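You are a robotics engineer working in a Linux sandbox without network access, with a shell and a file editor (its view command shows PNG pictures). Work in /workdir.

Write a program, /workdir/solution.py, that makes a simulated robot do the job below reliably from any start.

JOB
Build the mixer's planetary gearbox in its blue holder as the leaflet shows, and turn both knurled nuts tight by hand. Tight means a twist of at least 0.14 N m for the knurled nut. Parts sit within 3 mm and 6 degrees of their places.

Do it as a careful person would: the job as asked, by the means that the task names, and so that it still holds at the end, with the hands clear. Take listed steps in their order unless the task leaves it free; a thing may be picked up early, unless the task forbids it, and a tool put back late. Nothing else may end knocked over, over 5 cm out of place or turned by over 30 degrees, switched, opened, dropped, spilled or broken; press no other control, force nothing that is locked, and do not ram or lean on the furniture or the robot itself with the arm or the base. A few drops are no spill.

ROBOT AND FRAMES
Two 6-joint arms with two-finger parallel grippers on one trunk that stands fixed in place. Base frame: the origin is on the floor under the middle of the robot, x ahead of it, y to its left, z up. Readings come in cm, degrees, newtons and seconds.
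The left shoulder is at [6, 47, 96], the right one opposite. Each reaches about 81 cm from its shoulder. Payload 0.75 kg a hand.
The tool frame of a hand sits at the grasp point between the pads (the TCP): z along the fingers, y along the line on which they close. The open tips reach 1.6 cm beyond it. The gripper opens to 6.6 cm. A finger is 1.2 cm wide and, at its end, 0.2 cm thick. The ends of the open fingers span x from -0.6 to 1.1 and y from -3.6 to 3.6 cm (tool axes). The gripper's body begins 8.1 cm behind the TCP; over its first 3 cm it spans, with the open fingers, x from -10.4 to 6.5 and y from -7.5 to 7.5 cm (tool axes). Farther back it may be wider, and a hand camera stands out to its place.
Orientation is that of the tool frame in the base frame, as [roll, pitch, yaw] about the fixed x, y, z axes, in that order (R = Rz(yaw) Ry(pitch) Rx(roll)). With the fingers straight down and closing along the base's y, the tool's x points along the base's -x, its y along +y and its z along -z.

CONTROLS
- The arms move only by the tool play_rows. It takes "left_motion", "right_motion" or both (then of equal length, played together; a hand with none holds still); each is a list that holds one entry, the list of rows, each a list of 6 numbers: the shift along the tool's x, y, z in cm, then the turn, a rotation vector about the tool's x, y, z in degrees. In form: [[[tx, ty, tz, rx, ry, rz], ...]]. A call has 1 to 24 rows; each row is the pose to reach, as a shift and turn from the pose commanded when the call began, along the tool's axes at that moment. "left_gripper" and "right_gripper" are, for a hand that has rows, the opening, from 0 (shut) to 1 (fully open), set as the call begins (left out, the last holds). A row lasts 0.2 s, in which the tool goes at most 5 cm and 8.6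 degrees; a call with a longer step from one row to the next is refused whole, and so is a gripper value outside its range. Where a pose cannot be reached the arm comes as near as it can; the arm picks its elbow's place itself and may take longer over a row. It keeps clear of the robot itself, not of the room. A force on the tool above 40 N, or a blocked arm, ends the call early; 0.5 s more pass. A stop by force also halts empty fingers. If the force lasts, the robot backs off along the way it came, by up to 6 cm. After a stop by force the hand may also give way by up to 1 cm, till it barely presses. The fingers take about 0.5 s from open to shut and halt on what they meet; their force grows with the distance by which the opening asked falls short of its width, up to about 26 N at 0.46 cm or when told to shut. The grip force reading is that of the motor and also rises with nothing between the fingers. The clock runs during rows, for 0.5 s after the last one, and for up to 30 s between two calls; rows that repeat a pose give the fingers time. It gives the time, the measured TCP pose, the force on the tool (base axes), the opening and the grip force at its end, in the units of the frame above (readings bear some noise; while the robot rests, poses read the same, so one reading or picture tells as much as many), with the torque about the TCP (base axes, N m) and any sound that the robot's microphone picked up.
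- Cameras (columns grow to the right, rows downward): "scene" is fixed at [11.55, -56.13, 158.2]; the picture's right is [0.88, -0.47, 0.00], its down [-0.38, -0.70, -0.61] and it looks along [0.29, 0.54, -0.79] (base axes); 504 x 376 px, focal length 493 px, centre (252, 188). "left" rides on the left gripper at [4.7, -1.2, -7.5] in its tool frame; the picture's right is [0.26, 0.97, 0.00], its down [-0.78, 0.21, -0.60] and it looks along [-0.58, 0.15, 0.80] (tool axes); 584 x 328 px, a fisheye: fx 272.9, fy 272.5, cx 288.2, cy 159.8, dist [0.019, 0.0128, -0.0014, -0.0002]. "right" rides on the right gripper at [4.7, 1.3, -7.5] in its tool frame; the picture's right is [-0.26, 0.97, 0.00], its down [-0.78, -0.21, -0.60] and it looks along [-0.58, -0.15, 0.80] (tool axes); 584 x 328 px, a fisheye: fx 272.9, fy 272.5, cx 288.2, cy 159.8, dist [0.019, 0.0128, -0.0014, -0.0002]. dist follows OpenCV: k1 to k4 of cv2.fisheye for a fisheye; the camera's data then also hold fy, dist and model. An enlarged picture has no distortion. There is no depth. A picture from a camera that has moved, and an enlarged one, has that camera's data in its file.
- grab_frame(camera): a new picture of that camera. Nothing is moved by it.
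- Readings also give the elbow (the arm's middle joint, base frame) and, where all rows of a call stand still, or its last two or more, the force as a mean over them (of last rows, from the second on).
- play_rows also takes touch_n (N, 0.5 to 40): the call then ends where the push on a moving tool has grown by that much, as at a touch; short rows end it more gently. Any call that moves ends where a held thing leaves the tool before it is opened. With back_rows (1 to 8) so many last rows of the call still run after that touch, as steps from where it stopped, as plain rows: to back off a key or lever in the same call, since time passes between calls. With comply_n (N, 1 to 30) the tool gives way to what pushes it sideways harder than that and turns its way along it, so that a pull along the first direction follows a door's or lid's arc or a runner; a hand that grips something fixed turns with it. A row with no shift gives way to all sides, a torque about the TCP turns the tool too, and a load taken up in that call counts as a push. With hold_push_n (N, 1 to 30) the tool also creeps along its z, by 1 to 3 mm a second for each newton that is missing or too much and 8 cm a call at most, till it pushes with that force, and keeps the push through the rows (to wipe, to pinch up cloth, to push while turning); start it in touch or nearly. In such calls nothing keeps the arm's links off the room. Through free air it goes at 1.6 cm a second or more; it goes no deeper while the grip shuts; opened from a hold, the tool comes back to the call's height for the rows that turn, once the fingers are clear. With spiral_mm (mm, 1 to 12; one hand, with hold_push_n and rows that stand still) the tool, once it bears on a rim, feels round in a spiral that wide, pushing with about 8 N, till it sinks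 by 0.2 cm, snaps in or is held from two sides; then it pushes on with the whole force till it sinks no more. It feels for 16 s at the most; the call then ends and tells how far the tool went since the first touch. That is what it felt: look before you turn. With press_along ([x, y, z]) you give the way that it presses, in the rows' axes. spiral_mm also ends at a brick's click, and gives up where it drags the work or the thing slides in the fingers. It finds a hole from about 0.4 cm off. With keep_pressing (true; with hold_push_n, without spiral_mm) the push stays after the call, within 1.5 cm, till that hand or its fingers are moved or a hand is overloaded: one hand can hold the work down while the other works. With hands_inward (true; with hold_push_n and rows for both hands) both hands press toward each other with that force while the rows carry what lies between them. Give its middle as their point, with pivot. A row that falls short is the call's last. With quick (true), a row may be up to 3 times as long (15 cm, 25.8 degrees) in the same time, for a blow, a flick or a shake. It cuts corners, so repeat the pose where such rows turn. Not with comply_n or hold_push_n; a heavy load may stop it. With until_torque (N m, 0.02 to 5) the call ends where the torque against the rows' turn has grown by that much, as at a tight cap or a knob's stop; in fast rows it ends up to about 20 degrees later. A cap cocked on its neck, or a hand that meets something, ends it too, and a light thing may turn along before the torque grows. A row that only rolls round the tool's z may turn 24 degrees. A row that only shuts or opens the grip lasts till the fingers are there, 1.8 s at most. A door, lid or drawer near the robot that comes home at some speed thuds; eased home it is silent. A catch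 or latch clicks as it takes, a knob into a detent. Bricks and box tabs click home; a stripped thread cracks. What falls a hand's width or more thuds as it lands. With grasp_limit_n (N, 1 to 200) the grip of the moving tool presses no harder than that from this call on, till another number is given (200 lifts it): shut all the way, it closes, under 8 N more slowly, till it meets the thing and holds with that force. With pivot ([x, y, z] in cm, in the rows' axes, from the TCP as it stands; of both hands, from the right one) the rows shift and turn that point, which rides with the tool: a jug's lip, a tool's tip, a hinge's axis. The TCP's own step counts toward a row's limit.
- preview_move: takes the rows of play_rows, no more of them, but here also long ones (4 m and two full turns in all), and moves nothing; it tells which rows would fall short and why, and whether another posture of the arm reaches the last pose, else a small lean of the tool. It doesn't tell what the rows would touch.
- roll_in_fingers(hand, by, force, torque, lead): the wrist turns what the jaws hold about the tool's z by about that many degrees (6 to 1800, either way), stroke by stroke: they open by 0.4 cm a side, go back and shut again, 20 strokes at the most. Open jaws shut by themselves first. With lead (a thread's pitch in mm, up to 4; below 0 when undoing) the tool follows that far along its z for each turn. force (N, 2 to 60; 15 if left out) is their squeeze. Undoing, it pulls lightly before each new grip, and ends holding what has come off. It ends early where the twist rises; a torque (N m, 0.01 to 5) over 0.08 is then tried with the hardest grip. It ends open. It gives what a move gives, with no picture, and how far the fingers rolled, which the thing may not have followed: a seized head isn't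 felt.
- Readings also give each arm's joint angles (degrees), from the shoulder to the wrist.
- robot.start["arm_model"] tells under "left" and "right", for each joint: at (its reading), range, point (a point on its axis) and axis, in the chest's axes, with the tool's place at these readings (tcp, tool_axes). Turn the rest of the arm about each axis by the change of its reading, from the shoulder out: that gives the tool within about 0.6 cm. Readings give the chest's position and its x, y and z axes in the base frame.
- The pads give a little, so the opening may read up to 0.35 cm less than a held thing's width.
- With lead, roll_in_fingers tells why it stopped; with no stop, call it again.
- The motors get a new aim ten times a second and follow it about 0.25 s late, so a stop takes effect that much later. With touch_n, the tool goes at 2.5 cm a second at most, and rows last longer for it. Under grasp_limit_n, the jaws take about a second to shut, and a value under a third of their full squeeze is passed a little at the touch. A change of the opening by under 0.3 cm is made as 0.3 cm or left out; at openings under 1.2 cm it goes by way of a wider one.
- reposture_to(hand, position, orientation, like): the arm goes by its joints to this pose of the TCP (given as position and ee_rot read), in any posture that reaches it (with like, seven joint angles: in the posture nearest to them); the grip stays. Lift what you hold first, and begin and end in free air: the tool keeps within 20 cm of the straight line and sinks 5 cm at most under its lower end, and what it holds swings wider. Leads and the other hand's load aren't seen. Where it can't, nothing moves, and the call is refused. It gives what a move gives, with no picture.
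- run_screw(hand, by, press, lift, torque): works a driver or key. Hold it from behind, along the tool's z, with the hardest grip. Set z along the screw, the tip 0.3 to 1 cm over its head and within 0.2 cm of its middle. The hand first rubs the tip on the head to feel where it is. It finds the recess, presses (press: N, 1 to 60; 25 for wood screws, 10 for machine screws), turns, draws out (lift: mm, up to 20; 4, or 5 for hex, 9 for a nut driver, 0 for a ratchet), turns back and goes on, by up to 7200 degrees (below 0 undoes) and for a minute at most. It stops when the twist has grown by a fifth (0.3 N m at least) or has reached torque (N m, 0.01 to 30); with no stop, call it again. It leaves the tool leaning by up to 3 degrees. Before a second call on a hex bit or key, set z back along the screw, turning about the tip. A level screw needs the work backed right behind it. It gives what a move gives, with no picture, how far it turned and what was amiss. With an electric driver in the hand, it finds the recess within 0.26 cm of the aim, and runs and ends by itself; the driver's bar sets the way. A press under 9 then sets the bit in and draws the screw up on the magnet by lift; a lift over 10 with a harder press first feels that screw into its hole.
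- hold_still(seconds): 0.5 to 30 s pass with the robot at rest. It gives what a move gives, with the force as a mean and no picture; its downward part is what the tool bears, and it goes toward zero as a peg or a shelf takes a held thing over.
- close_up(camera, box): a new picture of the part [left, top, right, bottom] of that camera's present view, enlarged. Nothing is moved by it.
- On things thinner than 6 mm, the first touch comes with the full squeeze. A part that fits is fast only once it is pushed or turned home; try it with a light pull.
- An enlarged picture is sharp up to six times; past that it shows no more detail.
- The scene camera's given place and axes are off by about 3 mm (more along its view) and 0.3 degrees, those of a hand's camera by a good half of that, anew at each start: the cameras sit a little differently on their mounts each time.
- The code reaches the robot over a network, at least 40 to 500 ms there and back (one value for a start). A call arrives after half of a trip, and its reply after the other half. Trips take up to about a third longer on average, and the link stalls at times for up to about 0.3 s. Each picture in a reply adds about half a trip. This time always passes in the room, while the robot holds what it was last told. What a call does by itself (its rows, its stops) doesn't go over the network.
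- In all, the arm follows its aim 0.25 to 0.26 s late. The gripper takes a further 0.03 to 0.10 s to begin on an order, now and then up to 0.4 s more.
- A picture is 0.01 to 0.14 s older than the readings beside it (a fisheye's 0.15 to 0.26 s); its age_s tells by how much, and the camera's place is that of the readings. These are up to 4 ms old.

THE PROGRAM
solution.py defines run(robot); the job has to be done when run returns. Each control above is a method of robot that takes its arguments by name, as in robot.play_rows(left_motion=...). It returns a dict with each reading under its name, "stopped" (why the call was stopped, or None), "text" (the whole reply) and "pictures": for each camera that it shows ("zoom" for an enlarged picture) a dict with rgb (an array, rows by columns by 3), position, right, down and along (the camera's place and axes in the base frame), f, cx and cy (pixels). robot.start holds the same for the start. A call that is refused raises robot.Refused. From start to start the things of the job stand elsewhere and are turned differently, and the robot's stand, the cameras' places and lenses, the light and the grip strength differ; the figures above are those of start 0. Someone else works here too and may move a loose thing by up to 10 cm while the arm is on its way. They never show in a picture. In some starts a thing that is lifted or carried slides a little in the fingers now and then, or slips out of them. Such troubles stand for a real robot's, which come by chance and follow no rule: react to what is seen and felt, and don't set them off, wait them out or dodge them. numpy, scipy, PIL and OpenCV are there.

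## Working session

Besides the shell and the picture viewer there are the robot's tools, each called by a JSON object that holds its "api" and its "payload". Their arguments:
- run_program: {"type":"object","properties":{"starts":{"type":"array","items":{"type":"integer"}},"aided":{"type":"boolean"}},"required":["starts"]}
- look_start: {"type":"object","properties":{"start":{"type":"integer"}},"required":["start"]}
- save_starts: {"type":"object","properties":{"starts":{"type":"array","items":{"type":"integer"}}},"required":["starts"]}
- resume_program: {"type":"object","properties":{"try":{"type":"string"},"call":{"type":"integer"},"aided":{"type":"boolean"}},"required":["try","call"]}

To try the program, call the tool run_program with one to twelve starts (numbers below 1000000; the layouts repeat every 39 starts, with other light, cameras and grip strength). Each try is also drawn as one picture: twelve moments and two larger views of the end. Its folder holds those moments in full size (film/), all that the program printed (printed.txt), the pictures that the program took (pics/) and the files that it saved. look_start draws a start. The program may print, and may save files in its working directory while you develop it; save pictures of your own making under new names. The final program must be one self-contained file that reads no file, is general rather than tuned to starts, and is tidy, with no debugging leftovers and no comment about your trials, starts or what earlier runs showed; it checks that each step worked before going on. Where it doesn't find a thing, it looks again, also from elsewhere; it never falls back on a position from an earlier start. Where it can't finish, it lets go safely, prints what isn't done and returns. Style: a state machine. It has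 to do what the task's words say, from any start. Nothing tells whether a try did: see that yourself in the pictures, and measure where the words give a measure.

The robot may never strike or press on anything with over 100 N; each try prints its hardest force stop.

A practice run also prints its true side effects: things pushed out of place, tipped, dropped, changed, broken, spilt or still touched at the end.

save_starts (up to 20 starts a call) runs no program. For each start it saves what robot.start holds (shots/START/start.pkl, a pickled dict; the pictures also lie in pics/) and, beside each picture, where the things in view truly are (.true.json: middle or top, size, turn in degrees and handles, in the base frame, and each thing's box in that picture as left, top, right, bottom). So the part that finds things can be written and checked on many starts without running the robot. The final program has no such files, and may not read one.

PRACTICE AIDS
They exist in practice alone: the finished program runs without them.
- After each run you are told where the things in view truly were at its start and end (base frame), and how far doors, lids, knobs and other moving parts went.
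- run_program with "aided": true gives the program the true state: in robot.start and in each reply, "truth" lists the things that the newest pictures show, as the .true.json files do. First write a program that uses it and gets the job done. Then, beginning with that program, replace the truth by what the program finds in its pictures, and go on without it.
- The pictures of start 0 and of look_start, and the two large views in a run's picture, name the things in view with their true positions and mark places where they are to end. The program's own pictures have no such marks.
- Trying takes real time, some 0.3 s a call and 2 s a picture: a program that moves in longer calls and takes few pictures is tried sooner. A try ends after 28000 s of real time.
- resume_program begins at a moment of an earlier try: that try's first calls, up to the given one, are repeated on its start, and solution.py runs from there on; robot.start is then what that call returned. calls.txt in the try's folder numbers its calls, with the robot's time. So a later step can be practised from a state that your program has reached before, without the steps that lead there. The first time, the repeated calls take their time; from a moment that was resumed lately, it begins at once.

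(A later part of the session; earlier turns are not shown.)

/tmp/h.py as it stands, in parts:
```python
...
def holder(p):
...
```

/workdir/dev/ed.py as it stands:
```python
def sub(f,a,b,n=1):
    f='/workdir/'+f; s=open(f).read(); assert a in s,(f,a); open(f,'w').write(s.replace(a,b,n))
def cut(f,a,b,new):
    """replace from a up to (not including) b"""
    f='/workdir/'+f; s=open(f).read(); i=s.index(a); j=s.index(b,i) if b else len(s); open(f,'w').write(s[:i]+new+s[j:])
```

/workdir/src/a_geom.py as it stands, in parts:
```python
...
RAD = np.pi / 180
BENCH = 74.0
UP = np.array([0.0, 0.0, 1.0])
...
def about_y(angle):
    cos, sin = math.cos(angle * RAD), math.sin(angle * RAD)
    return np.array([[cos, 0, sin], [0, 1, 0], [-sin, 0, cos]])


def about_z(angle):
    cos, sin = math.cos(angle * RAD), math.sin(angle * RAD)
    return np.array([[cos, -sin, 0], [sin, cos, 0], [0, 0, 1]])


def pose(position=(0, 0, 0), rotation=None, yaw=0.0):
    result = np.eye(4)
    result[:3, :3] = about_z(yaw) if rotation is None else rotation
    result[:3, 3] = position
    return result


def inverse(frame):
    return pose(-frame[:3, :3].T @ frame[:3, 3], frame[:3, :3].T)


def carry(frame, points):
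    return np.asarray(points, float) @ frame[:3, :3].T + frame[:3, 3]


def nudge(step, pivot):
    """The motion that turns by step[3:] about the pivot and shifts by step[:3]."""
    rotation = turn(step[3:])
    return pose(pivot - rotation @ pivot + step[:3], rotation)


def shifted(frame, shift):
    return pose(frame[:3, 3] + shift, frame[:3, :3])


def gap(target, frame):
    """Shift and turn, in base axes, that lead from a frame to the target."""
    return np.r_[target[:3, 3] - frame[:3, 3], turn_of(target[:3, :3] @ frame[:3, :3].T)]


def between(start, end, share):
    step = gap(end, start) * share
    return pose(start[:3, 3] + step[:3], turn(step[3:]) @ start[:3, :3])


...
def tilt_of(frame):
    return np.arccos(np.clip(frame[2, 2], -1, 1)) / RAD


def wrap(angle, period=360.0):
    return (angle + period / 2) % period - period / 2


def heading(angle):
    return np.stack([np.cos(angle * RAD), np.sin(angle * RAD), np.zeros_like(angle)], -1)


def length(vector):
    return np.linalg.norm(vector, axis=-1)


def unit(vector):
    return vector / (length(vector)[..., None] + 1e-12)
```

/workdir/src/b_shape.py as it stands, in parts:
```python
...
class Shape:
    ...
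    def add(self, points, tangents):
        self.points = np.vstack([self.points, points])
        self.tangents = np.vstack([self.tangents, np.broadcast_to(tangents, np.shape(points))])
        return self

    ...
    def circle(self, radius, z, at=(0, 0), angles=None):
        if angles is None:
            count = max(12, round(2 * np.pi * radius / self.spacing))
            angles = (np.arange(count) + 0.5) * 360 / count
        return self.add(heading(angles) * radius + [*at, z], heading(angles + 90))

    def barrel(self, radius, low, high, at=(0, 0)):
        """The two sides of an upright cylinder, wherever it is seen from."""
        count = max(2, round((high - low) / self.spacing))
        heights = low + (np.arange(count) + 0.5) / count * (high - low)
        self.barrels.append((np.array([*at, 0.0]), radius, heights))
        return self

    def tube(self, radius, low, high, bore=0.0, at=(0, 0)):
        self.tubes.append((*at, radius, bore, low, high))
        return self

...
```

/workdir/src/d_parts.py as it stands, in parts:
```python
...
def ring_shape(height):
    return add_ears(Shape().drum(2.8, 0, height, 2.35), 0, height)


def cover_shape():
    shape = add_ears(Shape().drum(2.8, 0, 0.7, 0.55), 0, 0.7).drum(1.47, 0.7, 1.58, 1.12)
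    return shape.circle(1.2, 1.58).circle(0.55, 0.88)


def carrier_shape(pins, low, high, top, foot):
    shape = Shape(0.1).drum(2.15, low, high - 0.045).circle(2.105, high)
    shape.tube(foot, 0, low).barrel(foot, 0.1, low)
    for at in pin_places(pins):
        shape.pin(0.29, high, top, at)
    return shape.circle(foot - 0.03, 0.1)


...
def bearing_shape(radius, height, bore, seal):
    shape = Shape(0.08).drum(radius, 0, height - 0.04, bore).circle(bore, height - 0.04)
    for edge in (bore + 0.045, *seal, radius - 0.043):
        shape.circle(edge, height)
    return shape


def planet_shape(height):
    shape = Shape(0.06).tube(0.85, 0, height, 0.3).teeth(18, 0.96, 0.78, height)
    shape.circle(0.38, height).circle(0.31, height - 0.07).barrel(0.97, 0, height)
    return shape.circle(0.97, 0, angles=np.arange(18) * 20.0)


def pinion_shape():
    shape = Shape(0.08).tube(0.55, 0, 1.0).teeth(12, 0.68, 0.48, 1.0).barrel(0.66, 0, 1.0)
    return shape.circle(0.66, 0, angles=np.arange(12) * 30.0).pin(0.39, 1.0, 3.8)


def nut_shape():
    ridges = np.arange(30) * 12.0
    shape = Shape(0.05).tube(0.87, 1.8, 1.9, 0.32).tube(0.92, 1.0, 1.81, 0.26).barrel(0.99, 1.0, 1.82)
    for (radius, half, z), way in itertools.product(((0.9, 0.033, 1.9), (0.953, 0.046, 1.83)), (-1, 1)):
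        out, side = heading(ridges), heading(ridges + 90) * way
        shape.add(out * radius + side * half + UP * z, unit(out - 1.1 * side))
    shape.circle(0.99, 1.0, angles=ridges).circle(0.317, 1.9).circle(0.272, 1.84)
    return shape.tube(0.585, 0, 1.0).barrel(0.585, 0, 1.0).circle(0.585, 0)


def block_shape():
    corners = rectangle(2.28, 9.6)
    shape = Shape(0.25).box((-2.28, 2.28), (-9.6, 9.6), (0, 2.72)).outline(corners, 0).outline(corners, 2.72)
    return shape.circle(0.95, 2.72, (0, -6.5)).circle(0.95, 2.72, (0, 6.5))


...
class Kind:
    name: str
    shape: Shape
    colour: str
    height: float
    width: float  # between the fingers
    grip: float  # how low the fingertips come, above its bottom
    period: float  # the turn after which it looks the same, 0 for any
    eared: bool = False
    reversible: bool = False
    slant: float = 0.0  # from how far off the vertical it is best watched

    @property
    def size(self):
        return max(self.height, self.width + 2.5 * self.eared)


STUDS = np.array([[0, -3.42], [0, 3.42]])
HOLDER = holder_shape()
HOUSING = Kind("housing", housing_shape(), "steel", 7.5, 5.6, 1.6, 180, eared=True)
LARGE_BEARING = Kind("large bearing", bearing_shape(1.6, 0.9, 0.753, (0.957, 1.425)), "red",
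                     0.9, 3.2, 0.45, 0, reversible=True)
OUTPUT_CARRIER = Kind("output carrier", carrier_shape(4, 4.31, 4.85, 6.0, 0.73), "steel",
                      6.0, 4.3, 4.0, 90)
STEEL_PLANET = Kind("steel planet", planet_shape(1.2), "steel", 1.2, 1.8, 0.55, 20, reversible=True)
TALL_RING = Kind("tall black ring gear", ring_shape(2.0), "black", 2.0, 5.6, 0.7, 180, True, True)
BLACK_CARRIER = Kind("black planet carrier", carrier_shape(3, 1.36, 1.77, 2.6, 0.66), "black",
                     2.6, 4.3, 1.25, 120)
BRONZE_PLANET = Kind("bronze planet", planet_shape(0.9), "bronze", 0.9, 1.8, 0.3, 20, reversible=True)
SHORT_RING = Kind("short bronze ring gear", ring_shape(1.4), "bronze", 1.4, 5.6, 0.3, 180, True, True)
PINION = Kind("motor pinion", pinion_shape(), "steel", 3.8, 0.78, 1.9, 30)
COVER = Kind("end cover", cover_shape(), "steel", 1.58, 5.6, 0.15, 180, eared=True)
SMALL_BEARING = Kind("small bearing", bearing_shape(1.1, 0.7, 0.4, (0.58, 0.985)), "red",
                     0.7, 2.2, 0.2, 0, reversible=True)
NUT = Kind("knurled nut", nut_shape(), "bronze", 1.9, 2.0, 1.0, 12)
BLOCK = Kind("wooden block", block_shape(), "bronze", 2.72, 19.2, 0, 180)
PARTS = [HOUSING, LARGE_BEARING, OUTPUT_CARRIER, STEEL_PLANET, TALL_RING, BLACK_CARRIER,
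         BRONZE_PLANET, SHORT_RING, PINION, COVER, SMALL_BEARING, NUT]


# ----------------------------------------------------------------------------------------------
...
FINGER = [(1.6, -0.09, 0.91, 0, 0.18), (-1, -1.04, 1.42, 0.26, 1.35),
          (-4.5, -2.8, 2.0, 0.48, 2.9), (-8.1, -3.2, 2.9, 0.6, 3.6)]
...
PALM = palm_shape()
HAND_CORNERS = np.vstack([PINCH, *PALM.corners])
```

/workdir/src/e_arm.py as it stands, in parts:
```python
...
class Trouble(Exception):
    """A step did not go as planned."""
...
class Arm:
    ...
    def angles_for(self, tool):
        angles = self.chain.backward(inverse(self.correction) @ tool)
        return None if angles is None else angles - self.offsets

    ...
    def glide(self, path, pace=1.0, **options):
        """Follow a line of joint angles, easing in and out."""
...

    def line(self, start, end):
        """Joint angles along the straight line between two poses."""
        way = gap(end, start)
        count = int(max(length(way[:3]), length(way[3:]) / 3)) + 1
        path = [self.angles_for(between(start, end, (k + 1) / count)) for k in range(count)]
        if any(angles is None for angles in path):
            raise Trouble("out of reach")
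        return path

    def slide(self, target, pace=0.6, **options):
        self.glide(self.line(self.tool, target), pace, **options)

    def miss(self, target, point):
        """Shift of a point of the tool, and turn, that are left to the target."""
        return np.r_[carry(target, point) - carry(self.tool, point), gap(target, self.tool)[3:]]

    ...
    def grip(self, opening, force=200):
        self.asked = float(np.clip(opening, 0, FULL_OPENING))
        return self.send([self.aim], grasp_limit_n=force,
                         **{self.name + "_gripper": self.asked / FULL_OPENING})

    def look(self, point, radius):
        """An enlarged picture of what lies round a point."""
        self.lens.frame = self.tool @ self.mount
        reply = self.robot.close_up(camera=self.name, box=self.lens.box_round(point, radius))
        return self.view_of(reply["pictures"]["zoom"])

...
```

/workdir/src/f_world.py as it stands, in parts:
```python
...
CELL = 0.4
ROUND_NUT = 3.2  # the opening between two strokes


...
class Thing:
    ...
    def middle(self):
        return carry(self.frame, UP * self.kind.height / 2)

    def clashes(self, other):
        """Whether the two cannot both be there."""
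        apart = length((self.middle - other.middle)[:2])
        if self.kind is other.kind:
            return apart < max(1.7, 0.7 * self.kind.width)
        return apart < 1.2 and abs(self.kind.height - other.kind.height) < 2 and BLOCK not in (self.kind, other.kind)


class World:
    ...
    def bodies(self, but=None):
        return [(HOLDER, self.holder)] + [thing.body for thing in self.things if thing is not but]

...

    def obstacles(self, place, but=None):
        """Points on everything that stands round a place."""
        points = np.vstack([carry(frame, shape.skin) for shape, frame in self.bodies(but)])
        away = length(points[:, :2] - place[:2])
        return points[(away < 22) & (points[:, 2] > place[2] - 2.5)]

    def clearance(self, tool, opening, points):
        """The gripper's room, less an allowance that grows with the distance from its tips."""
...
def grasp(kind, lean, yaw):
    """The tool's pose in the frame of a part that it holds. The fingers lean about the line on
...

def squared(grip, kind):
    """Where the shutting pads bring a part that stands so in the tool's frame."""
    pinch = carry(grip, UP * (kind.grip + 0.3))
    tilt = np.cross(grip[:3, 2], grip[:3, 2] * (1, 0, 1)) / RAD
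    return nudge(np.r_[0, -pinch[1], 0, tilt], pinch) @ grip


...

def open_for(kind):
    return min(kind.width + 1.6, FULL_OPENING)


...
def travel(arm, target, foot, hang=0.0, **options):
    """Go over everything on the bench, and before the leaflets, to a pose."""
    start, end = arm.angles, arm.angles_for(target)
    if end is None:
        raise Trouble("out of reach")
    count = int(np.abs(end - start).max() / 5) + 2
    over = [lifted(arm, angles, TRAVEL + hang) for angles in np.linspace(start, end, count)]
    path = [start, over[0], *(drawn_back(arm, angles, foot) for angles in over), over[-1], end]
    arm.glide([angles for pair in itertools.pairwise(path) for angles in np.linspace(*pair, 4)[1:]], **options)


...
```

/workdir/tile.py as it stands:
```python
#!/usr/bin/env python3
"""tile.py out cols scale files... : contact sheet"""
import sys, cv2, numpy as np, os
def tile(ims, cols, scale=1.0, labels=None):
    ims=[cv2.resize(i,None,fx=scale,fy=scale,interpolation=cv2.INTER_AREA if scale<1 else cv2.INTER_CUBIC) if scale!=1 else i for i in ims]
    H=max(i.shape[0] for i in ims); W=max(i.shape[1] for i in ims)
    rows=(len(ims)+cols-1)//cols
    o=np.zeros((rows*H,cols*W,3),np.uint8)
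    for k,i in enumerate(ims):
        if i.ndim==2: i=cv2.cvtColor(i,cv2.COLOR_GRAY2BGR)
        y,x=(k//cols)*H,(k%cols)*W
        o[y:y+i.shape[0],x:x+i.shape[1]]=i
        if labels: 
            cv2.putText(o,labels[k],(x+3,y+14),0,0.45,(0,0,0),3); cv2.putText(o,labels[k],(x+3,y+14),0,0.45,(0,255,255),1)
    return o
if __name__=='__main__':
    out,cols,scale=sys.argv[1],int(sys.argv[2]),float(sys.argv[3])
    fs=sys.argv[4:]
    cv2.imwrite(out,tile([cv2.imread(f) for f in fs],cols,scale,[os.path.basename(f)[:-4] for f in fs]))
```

```bash
cd /workdir; rm -rf /tmp/src_bak2; cp -r src /tmp/src_bak2; python3 - <<'E'
exec(open('dev/ed.py').read())
f='src/d_parts.py'
cut(f,'def nut_shape():','def block_shape():','''def nut_shape():
    ridges = np.arange(30) * 12.0
    shape = Shape(0.05).tube(0.89, 1.8, 1.9, 0.33).tube(0.94, 1.0, 1.81, 0.27).barrel(1.015, 1.0, 1.82)
    for (radius, half, z), way in itertools.product(((0.922, 0.034, 1.9), (0.977, 0.047, 1.83)), (-1, 1)):
        out, side = heading(ridges), heading(ridges + 90) * way
        shape.add(out * radius + side * half + UP * z, unit(out - 1.1 * side))
    shape.circle(1.015, 1.0, angles=ridges).circle(0.325, 1.9).circle(0.279, 1.84)
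    return shape.tube(0.6, 0, 1.0).barrel(0.6, 0, 1.0).circle(0.6, 0)


''')
sub(f,'''    slant: float = 0.0  # from how far off the vertical it is best watched
''','''    lying: tuple = ()  # the tilts at which it rests when it has tipped over
''')
cut(f,'OUTPUT_CARRIER = Kind','BLOCK = Kind','''OUTPUT_CARRIER = Kind("output carrier", carrier_shape(4, 4.31, 4.85, 6.0, 0.73), "steel",
                      6.0, 4.3, 4.0, 90, lying=(71,))
STEEL_PLANET = Kind("steel planet", planet_shape(1.2), "steel",
                    1.2, 1.8, 0.55, 20, reversible=True, lying=(90,))
TALL_RING = Kind("tall black ring gear", ring_shape(2.0), "black",
                 2.0, 5.6, 0.7, 180, eared=True, reversible=True)
BLACK_CARRIER = Kind("black planet carrier", carrier_shape(3, 1.36, 1.77, 2.6, 0.66), "black",
                     2.6, 4.3, 1.25, 120, lying=(42,))
BRONZE_PLANET = Kind("bronze planet", planet_shape(0.9), "bronze",
                     0.9, 1.8, 0.3, 20, reversible=True, lying=(90,))
SHORT_RING = Kind("short bronze ring gear", ring_shape(1.4), "bronze",
                  1.4, 5.6, 0.3, 180, eared=True, reversible=True)
PINION = Kind("motor pinion", pinion_shape(), "steel", 3.8, 0.78, 1.9, 30, lying=(95,))
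COVER = Kind("end cover", cover_shape(), "steel", 1.58, 5.6, 0.15, 180, eared=True)
SMALL_BEARING = Kind("small bearing", bearing_shape(1.1, 0.7, 0.4, (0.58, 0.985)), "red",
                     0.7, 2.2, 0.2, 0, reversible=True)
NUT = Kind("knurled nut", nut_shape(), "bronze", 1.9, 2.0, 1.0, 12, lying=(90, 68))
''')
sub(f,'''        return max(self.height, self.width + 2.5 * self.eared)
''','''        return max(self.height, self.width + 2.5 * self.eared)

    def middle(self, frame):
        return carry(frame, UP * self.height / 2)

    def heights(self, frame):
        """How high its lowest and its highest point lie."""
        return np.sort(carry(frame, self.shape.skin)[:, 2])[[0, -1]]
''')
sub(f,'''HAND_CORNERS =''','''TIP_CORNERS = np.array([(x, 0, FINGER[0][0]) for x in FINGER[0][1:3]])
HAND_CORNERS =''')

f='src/a_geom.py'
sub(f,'''def wrap(angle, period=360.0):''','''def tipped(frame):
    return tilt_of(frame) > 25


def tilted_to(frame, tilt, pivot):
    """The frame with another tilt in the same direction."""
    axis = unit(np.cross(UP, frame[:3, 2]))
    return nudge(np.r_[0, 0, 0, axis * (tilt - tilt_of(frame))], pivot) @ frame


def unspun(frame):
    """The frame spun about its z till its y is level, or for an upright one, along the base's."""
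    axis = frame[:3, 2]
    side = unit(np.cross(UP, axis) if tipped(frame) else np.cross(axis, (1, 0, 0)))
    return pose(frame[:3, 3], np.stack([np.cross(side, axis), side, axis], 1))


def wrap(angle, period=360.0):''')

f='src/e_arm.py'
cut(f,'    def line(self, start, end):','    def slide(self','''    def through(self, tools):
        """Joint angles for these poses."""
        path = [self.angles_for(tool) for tool in tools]
        if any(angles is None for angles in path):
            raise Trouble("out of reach")
        return path

    def line(self, start, end):
        """Joint angles along the straight line between two poses."""
        way = gap(end, start)
        count = int(max(length(way[:3]), length(way[3:]) / 3)) + 1
        return self.through(between(start, end, (k + 1) / count) for k in range(count))

''')
sub(f,'''    def miss(self, target, point):''','''    def rise(self, height, pace):
        """Go straight up, at first slowly."""
        start = self.tool
        self.slide(shifted(start, UP * 1.2), 0.15)
        self.slide(shifted(start, UP * height), pace)

    def miss(self, target, point):''')
sub(f,'''    def look(self, point, radius):
        """An enlarged picture of what lies round a point."""
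        self.lens''','''    def holds(self, kind):
        return self.asked == 0 and abs(self.opening + 0.1 - kind.width) < 0.3

    def look(self, point, radius):
        """An enlarged picture of what lies round a point."""
        self.lens''')

f='src/f_world.py'
sub(f,'''ROUND_NUT = 3.2  # the opening between two strokes
''','')
sub(f,'''        return carry(self.frame, UP * self.kind.height / 2)
''','''        return self.kind.middle(self.frame)
''')
sub(f,'''        return apart < 1.2 and abs(self.kind.height - other.kind.height) < 2 and BLOCK not in (self.kind, other.kind)
''','''        alike = abs(self.kind.height - other.kind.height) < 2 or tipped(self.frame) or tipped(other.frame)
        return apart < 1.2 and alike and BLOCK not in (self.kind, other.kind)
''')
cut(f,'def squared(grip, kind):','def open_for(kind):','''def tool_for(kind, frame, lean, yaw):
    """The tool's pose that holds a part in this pose, with the fingertips clear of what it lies on."""
    tool = (frame if kind.eared else unspun(frame)) @ grasp(kind, lean, yaw)
    if tipped(frame):
        return shifted(tool, UP * max(0, kind.heights(frame)[0] + 0.12 - carry(tool, TIP_CORNERS)[:, 2].min()))
    return tool


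def squared(grip, kind):
    """Where the shutting pads bring a part that stands so in the tool's frame."""
    pinch = carry(grip, UP * (kind.grip + 0.3))
    tilt = np.cross(grip[:3, 2], grip[:3, 2] * (1, 0, 1)) / RAD
    return nudge(np.r_[0, -pinch[1], 0, tilt], pinch) @ grip


def stances(world, arm, thing, frame, opening, rise, leans=range(-50, 51, 5)):
    """The cost of each lean and yaw at which the arm can hold a part in this pose."""
    kind, costs = thing.kind, {}
    points = world.obstacles(carry(frame, UP * kind.grip), thing)
    if kind.eared:
        ears = length(kind.shape.skin[:, :2]) > kind.width / 2 + 0.15
        points = np.vstack([points, carry(frame, kind.shape.skin[ears])])
    for lean, yaw in itertools.product(leans, range(0, 360, 180 if tipped(frame) else 10)):
        tool = tool_for(kind, frame, lean, yaw)
        strain = max(arm.strain(tool), arm.strain(shifted(tool, UP * rise)))
        if strain < 1:
            room = min(world.clearance(tool, width, points)
                       for width in {opening, kind.width if kind.eared else opening})
            if room > 0.03:
                costs[lean, yaw] = 2 * strain ** 2 + 12 * max(0, 0.6 - room) ** 2 + awkward(lean_of(tool))
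    return costs


def lean_of(tool):
    return math.atan2(-tool[2, 0], -tool[2, 2]) / RAD


def awkward(lean):
    """The camera sees best from straight above, and the fingers hold best when upright."""
    return (((lean + 26) / 40) ** 2 + (lean / 32) ** 2) / 2


@dataclass
class Plan:
    arm: Arm
    thing: Thing
    goal: np.ndarray
    lean: float
    pick_yaw: float
    place_yaw: float
    cost: float = 0.0
    fits: bool = False  # whether the part goes into the gearbox, or is only set aside

    def likeness(self, other):
        turns = wrap(np.array([self.pick_yaw - other.pick_yaw, self.place_yaw - other.place_yaw]))
        return (self.arm is other.arm) * np.exp(-((self.lean - other.lean) / 15) ** 2 - (turns / 40) ** 2).sum()


def cheapest(plans):
    return min(filter(None, plans), key=lambda plan: plan.cost, default=None)


def plan_transfer(world, arms, thing, goal, rise, failed, held=None):
    """The easiest way, unlike the failed ones, to take a part, unless it is held, to the goal."""
    kind, plans = thing.kind, []
    for arm in arms:
        if held:
            picks = {(held.lean, held.pick_yaw): 0}
        else:
            steepest = 70 if tipped(thing.frame) else 50
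            picks = stances(world, arm, thing, thing.frame, open_for(kind), 5, range(-steepest, steepest + 1, 5))
        places = stances(world, arm, thing, goal, kind.width + 0.5, rise, sorted({lean for lean, _ in picks}))
        for (lean, pick_yaw), (same, place_yaw) in itertools.product(picks, places):
            if lean == same and not (kind.eared and (pick_yaw - place_yaw) % 180):
                plan = Plan(arm, thing, goal, lean, pick_yaw, place_yaw)
                plan.cost = picks[lean, pick_yaw] + places[lean, place_yaw] + sum(map(plan.likeness, failed))
                plans.append(plan)
    return cheapest(plans)


def roomy_places(world, thing):
    """Places on the bench, the best first, where a part has room round it."""
    free = world.bench.copy()
    free[world.cells[..., 0] > world.foot - 6] = False
    for shape, frame in world.bodies(thing):
        cells = np.round((carry(frame, shape.skin)[:, :2] - world.cells[0, 0, :2]) / CELL).astype(int)
        free[tuple(np.clip(cells, 0, np.array(free.shape) - 1).T)] = False
    room = ndimage.distance_transform_edt(np.pad(free, 1))[1:-1, 1:-1] * CELL - thing.kind.size / 2
    away = length((world.cells - world.holder[:3, 3])[..., :2])
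    merit = np.where((room > 1.5) & (away > 11), np.minimum(room, 5) - away / 15, -np.inf)
    while merit.max() > -np.inf:
        place = world.cells[np.unravel_index(merit.argmax(), merit.shape)]
        merit[length(world.cells - place) < 6] = -np.inf
        yield place


def plan_aside(world, arms, thing, failed, held=None):
    """A way to bring a part to a roomy place on the bench: upright, else leaning so that it falls
    upright, else as it lies."""
    turns = [about_z(yaw) for yaw in ((0, 45, 90, 135) if thing.kind.eared else (0,))]
    rounds = [turns]
    if tipped(thing.frame) or held and abs(held.lean) > 30:
        tilt = 30 if thing.kind.reversible else thing.kind.lying[0] if thing.kind.lying else 0
        rounds.append([about_z(yaw) @ about_y(tilt) for yaw in range(0, 360, 45)])
    for turns, place in itertools.product(rounds, list(itertools.islice(roomy_places(world, thing), 8))):
        goals = [pose(place - UP * thing.kind.heights(pose(rotation=turned))[0], turned) for turned in turns]
        if plan := cheapest(plan_transfer(world, arms, thing, goal, 5, failed, held) for goal in goals):
            return plan
    return None


@dataclass
class Stroke:
    """The clockwise way of the fingers round a nut."""

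    arm: Arm
    lean: float
    first: float
    span: float
    depth: float  # how much lower than to carry it they grip
    opening: float  # on the way back
    cost: float
    drift: np.ndarray = field(default_factory=lambda: np.zeros(3))  # of the arm's readings, by its end

    def tool(self, nut, share=0.0, height=0.0):
        tool = tool_for(NUT, nut, self.lean, self.first - share * self.span)
        return shifted(tool, UP * (height - self.depth) + share * self.drift)

    def play(self, nut, start, end):
        self.arm.glide(self.arm.through(self.tool(nut, share) for share in np.linspace(start, end, 16)[1:]))


def plan_stroke(world, arms, nut, seat, spans, depth, opening, failed):
    """The easiest stroke round a nut, and of those the longest."""
    strokes = []
    for arm in arms:
        costs = stances(world, arm, nut, shifted(seat, -UP * depth), opening, 3)
        for (lean, first), span in itertools.product(costs, spans):
            worst = max(costs.get((lean, yaw % 360), np.inf) for yaw in range(first - span, first + 1, 10))
            if worst < np.inf:
                tried = sum(other.arm is arm and abs(other.lean - lean) < 12 for other in failed)
                cost = 300 / span + worst - awkward(lean) + ((lean - 10) / 50) ** 2 + tried
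                strokes.append(Stroke(arm, lean, first, span, depth, opening, cost))
    if not strokes:
        raise Trouble("there is no room to turn the nut")
    return cheapest(strokes)


''')
sub(f,'''    start, end = arm.angles, arm.angles_for(target)
    if end is None:
        raise Trouble("out of reach")
''','''    start, (end,) = arm.angles, arm.through([target])
''')
sub(f,'''    def obstacles(self, place, but=None):''','''    def drop(self, kind, frame):
        """How far a part in this pose is above the bench, the holder's plate or the block."""
        skin = carry(frame, kind.shape.skin)
        floor = np.full(len(skin), BENCH)
        blocks = [(thing.frame, (2.3, 9.6), BLOCK.height) for thing in self.things if thing.kind is BLOCK]
        for base, half, height in [(self.holder, (4.2, 5.5), 0.6), *blocks]:
            over = (np.abs(carry(inverse(base), skin)[:, :2]) < np.array(half) - 0.2).all(1)
            floor[over & (height < 1 or over.mean() > 0.5)] = BENCH + height
        return (skin[:, 2] - floor).min()

    def obstacles(self, place, but=None):''')
E
sed -n 1,40p dev/t2.py
```

```text
from scipy.optimize import lsq_linear
def rates_at(arm,point):
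    rates = arm.chain.rates(arm.angles + arm.offsets)
    rates[:3] += np.cross(rates[3:].T * RAD, arm.tool[:3, :3] @ point).T
    return rates
def cart(gain,rg,rows=(0.7,1),lift=False):
    def f(arm,m):
        J=rates_at(arm,PINCH); ch=np.linalg.solve(J,m*[gain,gain,.85,rg,rg,rg]); lead=arm.lead
        if ch[1]>.02: lead[1]=max(lead[1],arm.lag[1]+PLAY[1]-.4)
        arm.drive([arm.angles+lead+s*ch for s in rows])
    return f
def ratchet(gain,pen):
    def f(arm,m):
        J=rates_at(arm,PINCH); W=np.array([50,50,12,2,2,1.]); A=np.vstack([J*W[:,None],np.eye(6)*1.5]); b=np.r_[m*W*[gain,gain,.85,.4,.4,.4],np.zeros(6)]
        side=np.where(arm.play>PLAY/2,1,-1); best=None
        for fl in itertools.product((1,-1),repeat=5):
            fl=np.array([fl[0],1,*fl[1:]]); s=side*fl; s[1]=1
            x,r=nnls(A*s,b); c=r*r+pen*((fl<0)*[1,0,1.5,.5,1,.05]).sum()
            if best is None or c<best[0]: best=c,x*s,fl
        _,ch,fl=best; lead=arm.lead+(fl<0)*np.sign(ch)*PLAY*.6
        if ch[1]>.02: lead[1]=max(arm.lead[1],arm.lag[1]+PLAY[1]-.4)
        arm.play=np.where(np.abs(ch)>.01,PLAY*(ch>0),arm.play)
        arm.drive([arm.angles+lead+s*ch for s in (.7,1)])
    return f
from scipy.optimize import nnls
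V={'now':lambda arm,m:arm.approach(m,PINCH),'c.4':cart(.4,.15),'c.8':cart(.8,.15),'c.6hold':cart(.6,.15,(1,1,1,1)),'r.6':ratchet(.6,2),'r.9':ratchet(.9,4)}
def run(robot):
    DBG.robot=robot=Proxy(robot); job=Job(robot); rng=np.random.default_rng(int(robot.start['left_position'][0]*100))
    try:
        for arm in job.arms: job.park(arm)
        E={k:[] for k in V}
        for arm in job.arms:
          job.use(arm)
          for trial in range(3):
            while True:
                p=np.array([rng.uniform(42,54),rng.uniform(-12,12),91]); lean=rng.choice([-30,-20,-10,10,25])
                T=pose(p)@grasp(STEEL_PLANET,lean,rng.uniform(0,360))
                if arm.strain(T)<.6 and arm.strain(shifted(T,UP*-12))<.8: break
            T=shifted(T,-UP*5)
            for name,f in V.items():
```

```bash
cd /workdir; cat /tmp/sv.py; ls runs/025_start19 | head -30; cat dev/off.py | head -40
```

```text
exec(open('/workdir/dev/lib.py').read())
import time
LOG=[]
def note(*a): LOG.append(' '.join(map(str,a)))
for d in sys.argv[1:]:
    H,S=survey_data(d); w=World(H); t0=time.time()
    allt=list({(x['name'],tuple(x['centre'])):x for s in S for x in s['truth'] if x['name'] in KINDS_BY}.values())
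    x=[x for x in allt if x['name']=='black planet carrier'][0]; w.things.append(Thing(BLOCK,pose([*x['centre'][:2],74],yaw=x['yaw']+90)))
    ims=[]
    for s in S:
        v=s['view']
        if s['tag']=='wide':
            w.note_bench(v); LOG.clear(); find_block(w,v); print(LOG) if LOG else 0; im=v.rgb.copy()
            for p in unexplained(w,v,[w.things[0]],.5,.6): im[p]=(255,0,255)
            ims.append(im)
        if s['tag']=='zoom':
            LOG.clear(); seen=take_stock(w,v); bad=False
            for t in seen:
                if not any(KINDS_BY[x['name']] is t.kind and length(np.array(x['centre'])-t.middle)<1.6 for x in allt):
                    if t.kind is not NUT: bad=True; print('FALSE',s['n'],t.kind.name,t.middle.round(1))
            for x in allt:
                t=true_thing(x)
                if v.sees(carry(t.frame,t.kind.shape.skin)).mean()>.99 and v.inside(v.project(t.middle),80) and not any(o.kind is t.kind and length(o.middle-t.middle)<1.6 for o in seen): bad=True; print('MISSED',s['n'],x['name'])
            if bad: print('\n'.join(LOG))
    wr('w%s.png'%d.split('start')[1],tile(ims,3))
    print(d,'%.0fs'%(time.time()-t0),len(w.things)-1,'nuts',[t.middle.round(1) for t in w.things if t.kind is NUT],[(t.kind.name,round(t.frame[2,3]-74,1)) for t in w.things if t.frame[2,3]>74.01],[(c[:,1].min().round()-H[1,3].round(),c[:,1].max().round()-H[1,3].round(),(c[:,0].min()-H[0,3]).round(1)) for c in w.leaflets.corners])
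S.pkl
calls.txt
dbg_0002.jpg
dbg_0006.jpg
dbg_0009.jpg
dbg_0011.jpg
dbg_0013.jpg
dbg_0016.jpg
dbg_0018.jpg
dbg_0019.jpg
dbg_0023.jpg
dbg_0027.jpg
dbg_0030.jpg
dbg_0032.jpg
dbg_0034.jpg
dbg_0037.jpg
dbg_0039.jpg
dbg_0040.jpg
dbg_0044.jpg
film
film.png
log.pkl
notes.txt
pics
printed.txt
solution.py
import sys; sys.path.insert(0,'/workdir'); sys.path.insert(0,'/workdir/dev')
from base import *
from tile import tile
import json, glob
def ortho(c,z,x0,x1,y0,y1,res):
    xs=np.arange(x1,x0,-res); ys=np.arange(y1,y0,-res)
    P=np.stack(np.broadcast_arrays(xs[:,None],ys[None,:],np.full((1,1),z)),-1)
    uv=project(c,P).astype(np.float32)-0.5
    return cv2.remap(c['rgb'],uv[...,0],uv[...,1],cv2.INTER_LINEAR)
def start(s): return pickle.load(open(f'/workdir/shots/{s}/start.pkl','rb'))
def truth(s):
    seen={}
    for c in ('scene','left','right'):
        for x in json.load(open(f'/workdir/shots/{s}/pics/000_{c}.true.json'))['things']: seen.setdefault((x['name'],tuple(x['centre'])),x)
    return list(seen.values())
def wr(n,im): cv2.imwrite('/workdir/v/'+n,im[...,::-1])
def lastrun(k=1): return sorted(glob.glob('/workdir/runs/*'),key=lambda d:int(d.split('/')[-1].split('_')[0]))[-k]
def loadlog(d=None): return pickle.load(open((d or lastrun())+'/log.pkl','rb'))
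def planeview(c,O,U,V,u0,u1,v0,v1,res,grid=1.0,gamma=1.0):
    us=np.arange(u0,u1,res); vs=np.arange(v1,v0,-res)
    P=np.asarray(O)+us[None,:,None]*np.asarray(U)+vs[:,None,None]*np.asarray(V)
    uv=project(c,P).astype(np.float32)-0.5
    im=cv2.remap(c['rgb'],uv[...,0],uv[...,1],cv2.INTER_CUBIC)
    im=(255*(im/255.)**gamma).astype(np.uint8)
    if grid:
        o=im.copy()
        for u in np.arange(np.ceil(u0/grid),u1/grid)*grid:
            x=int(round((u-u0)/res)); cv2.line(o,(x,0),(x,len(vs)),(255,0,0) if abs(u)<1e-6 else (0,0,255),1); cv2.putText(im,'%g'%round(u,2),(x+1,12),0,.4,(255,255,0))
        for v in np.arange(np.ceil(v0/grid),v1/grid)*grid:
            y=int(round((v1-v)/res)); cv2.line(o,(0,y),(len(us),y),(255,0,0) if abs(v)<1e-6 else (0,0,255),1); cv2.putText(im,'%g'%round(v,2),(0,y-1),0,.4,(255,255,0))
        im=cv2.addWeighted(im,.7,o,.3,0)
    return im
def pics(L): return {l['tag']:(list(l['r']['pictures'].values())[0],l['state']) for l in L if l['r']['pictures']}
def spose(st,h): return np.array(st[h+'_position']),rpy(st[h+'_ee_rot'])
```

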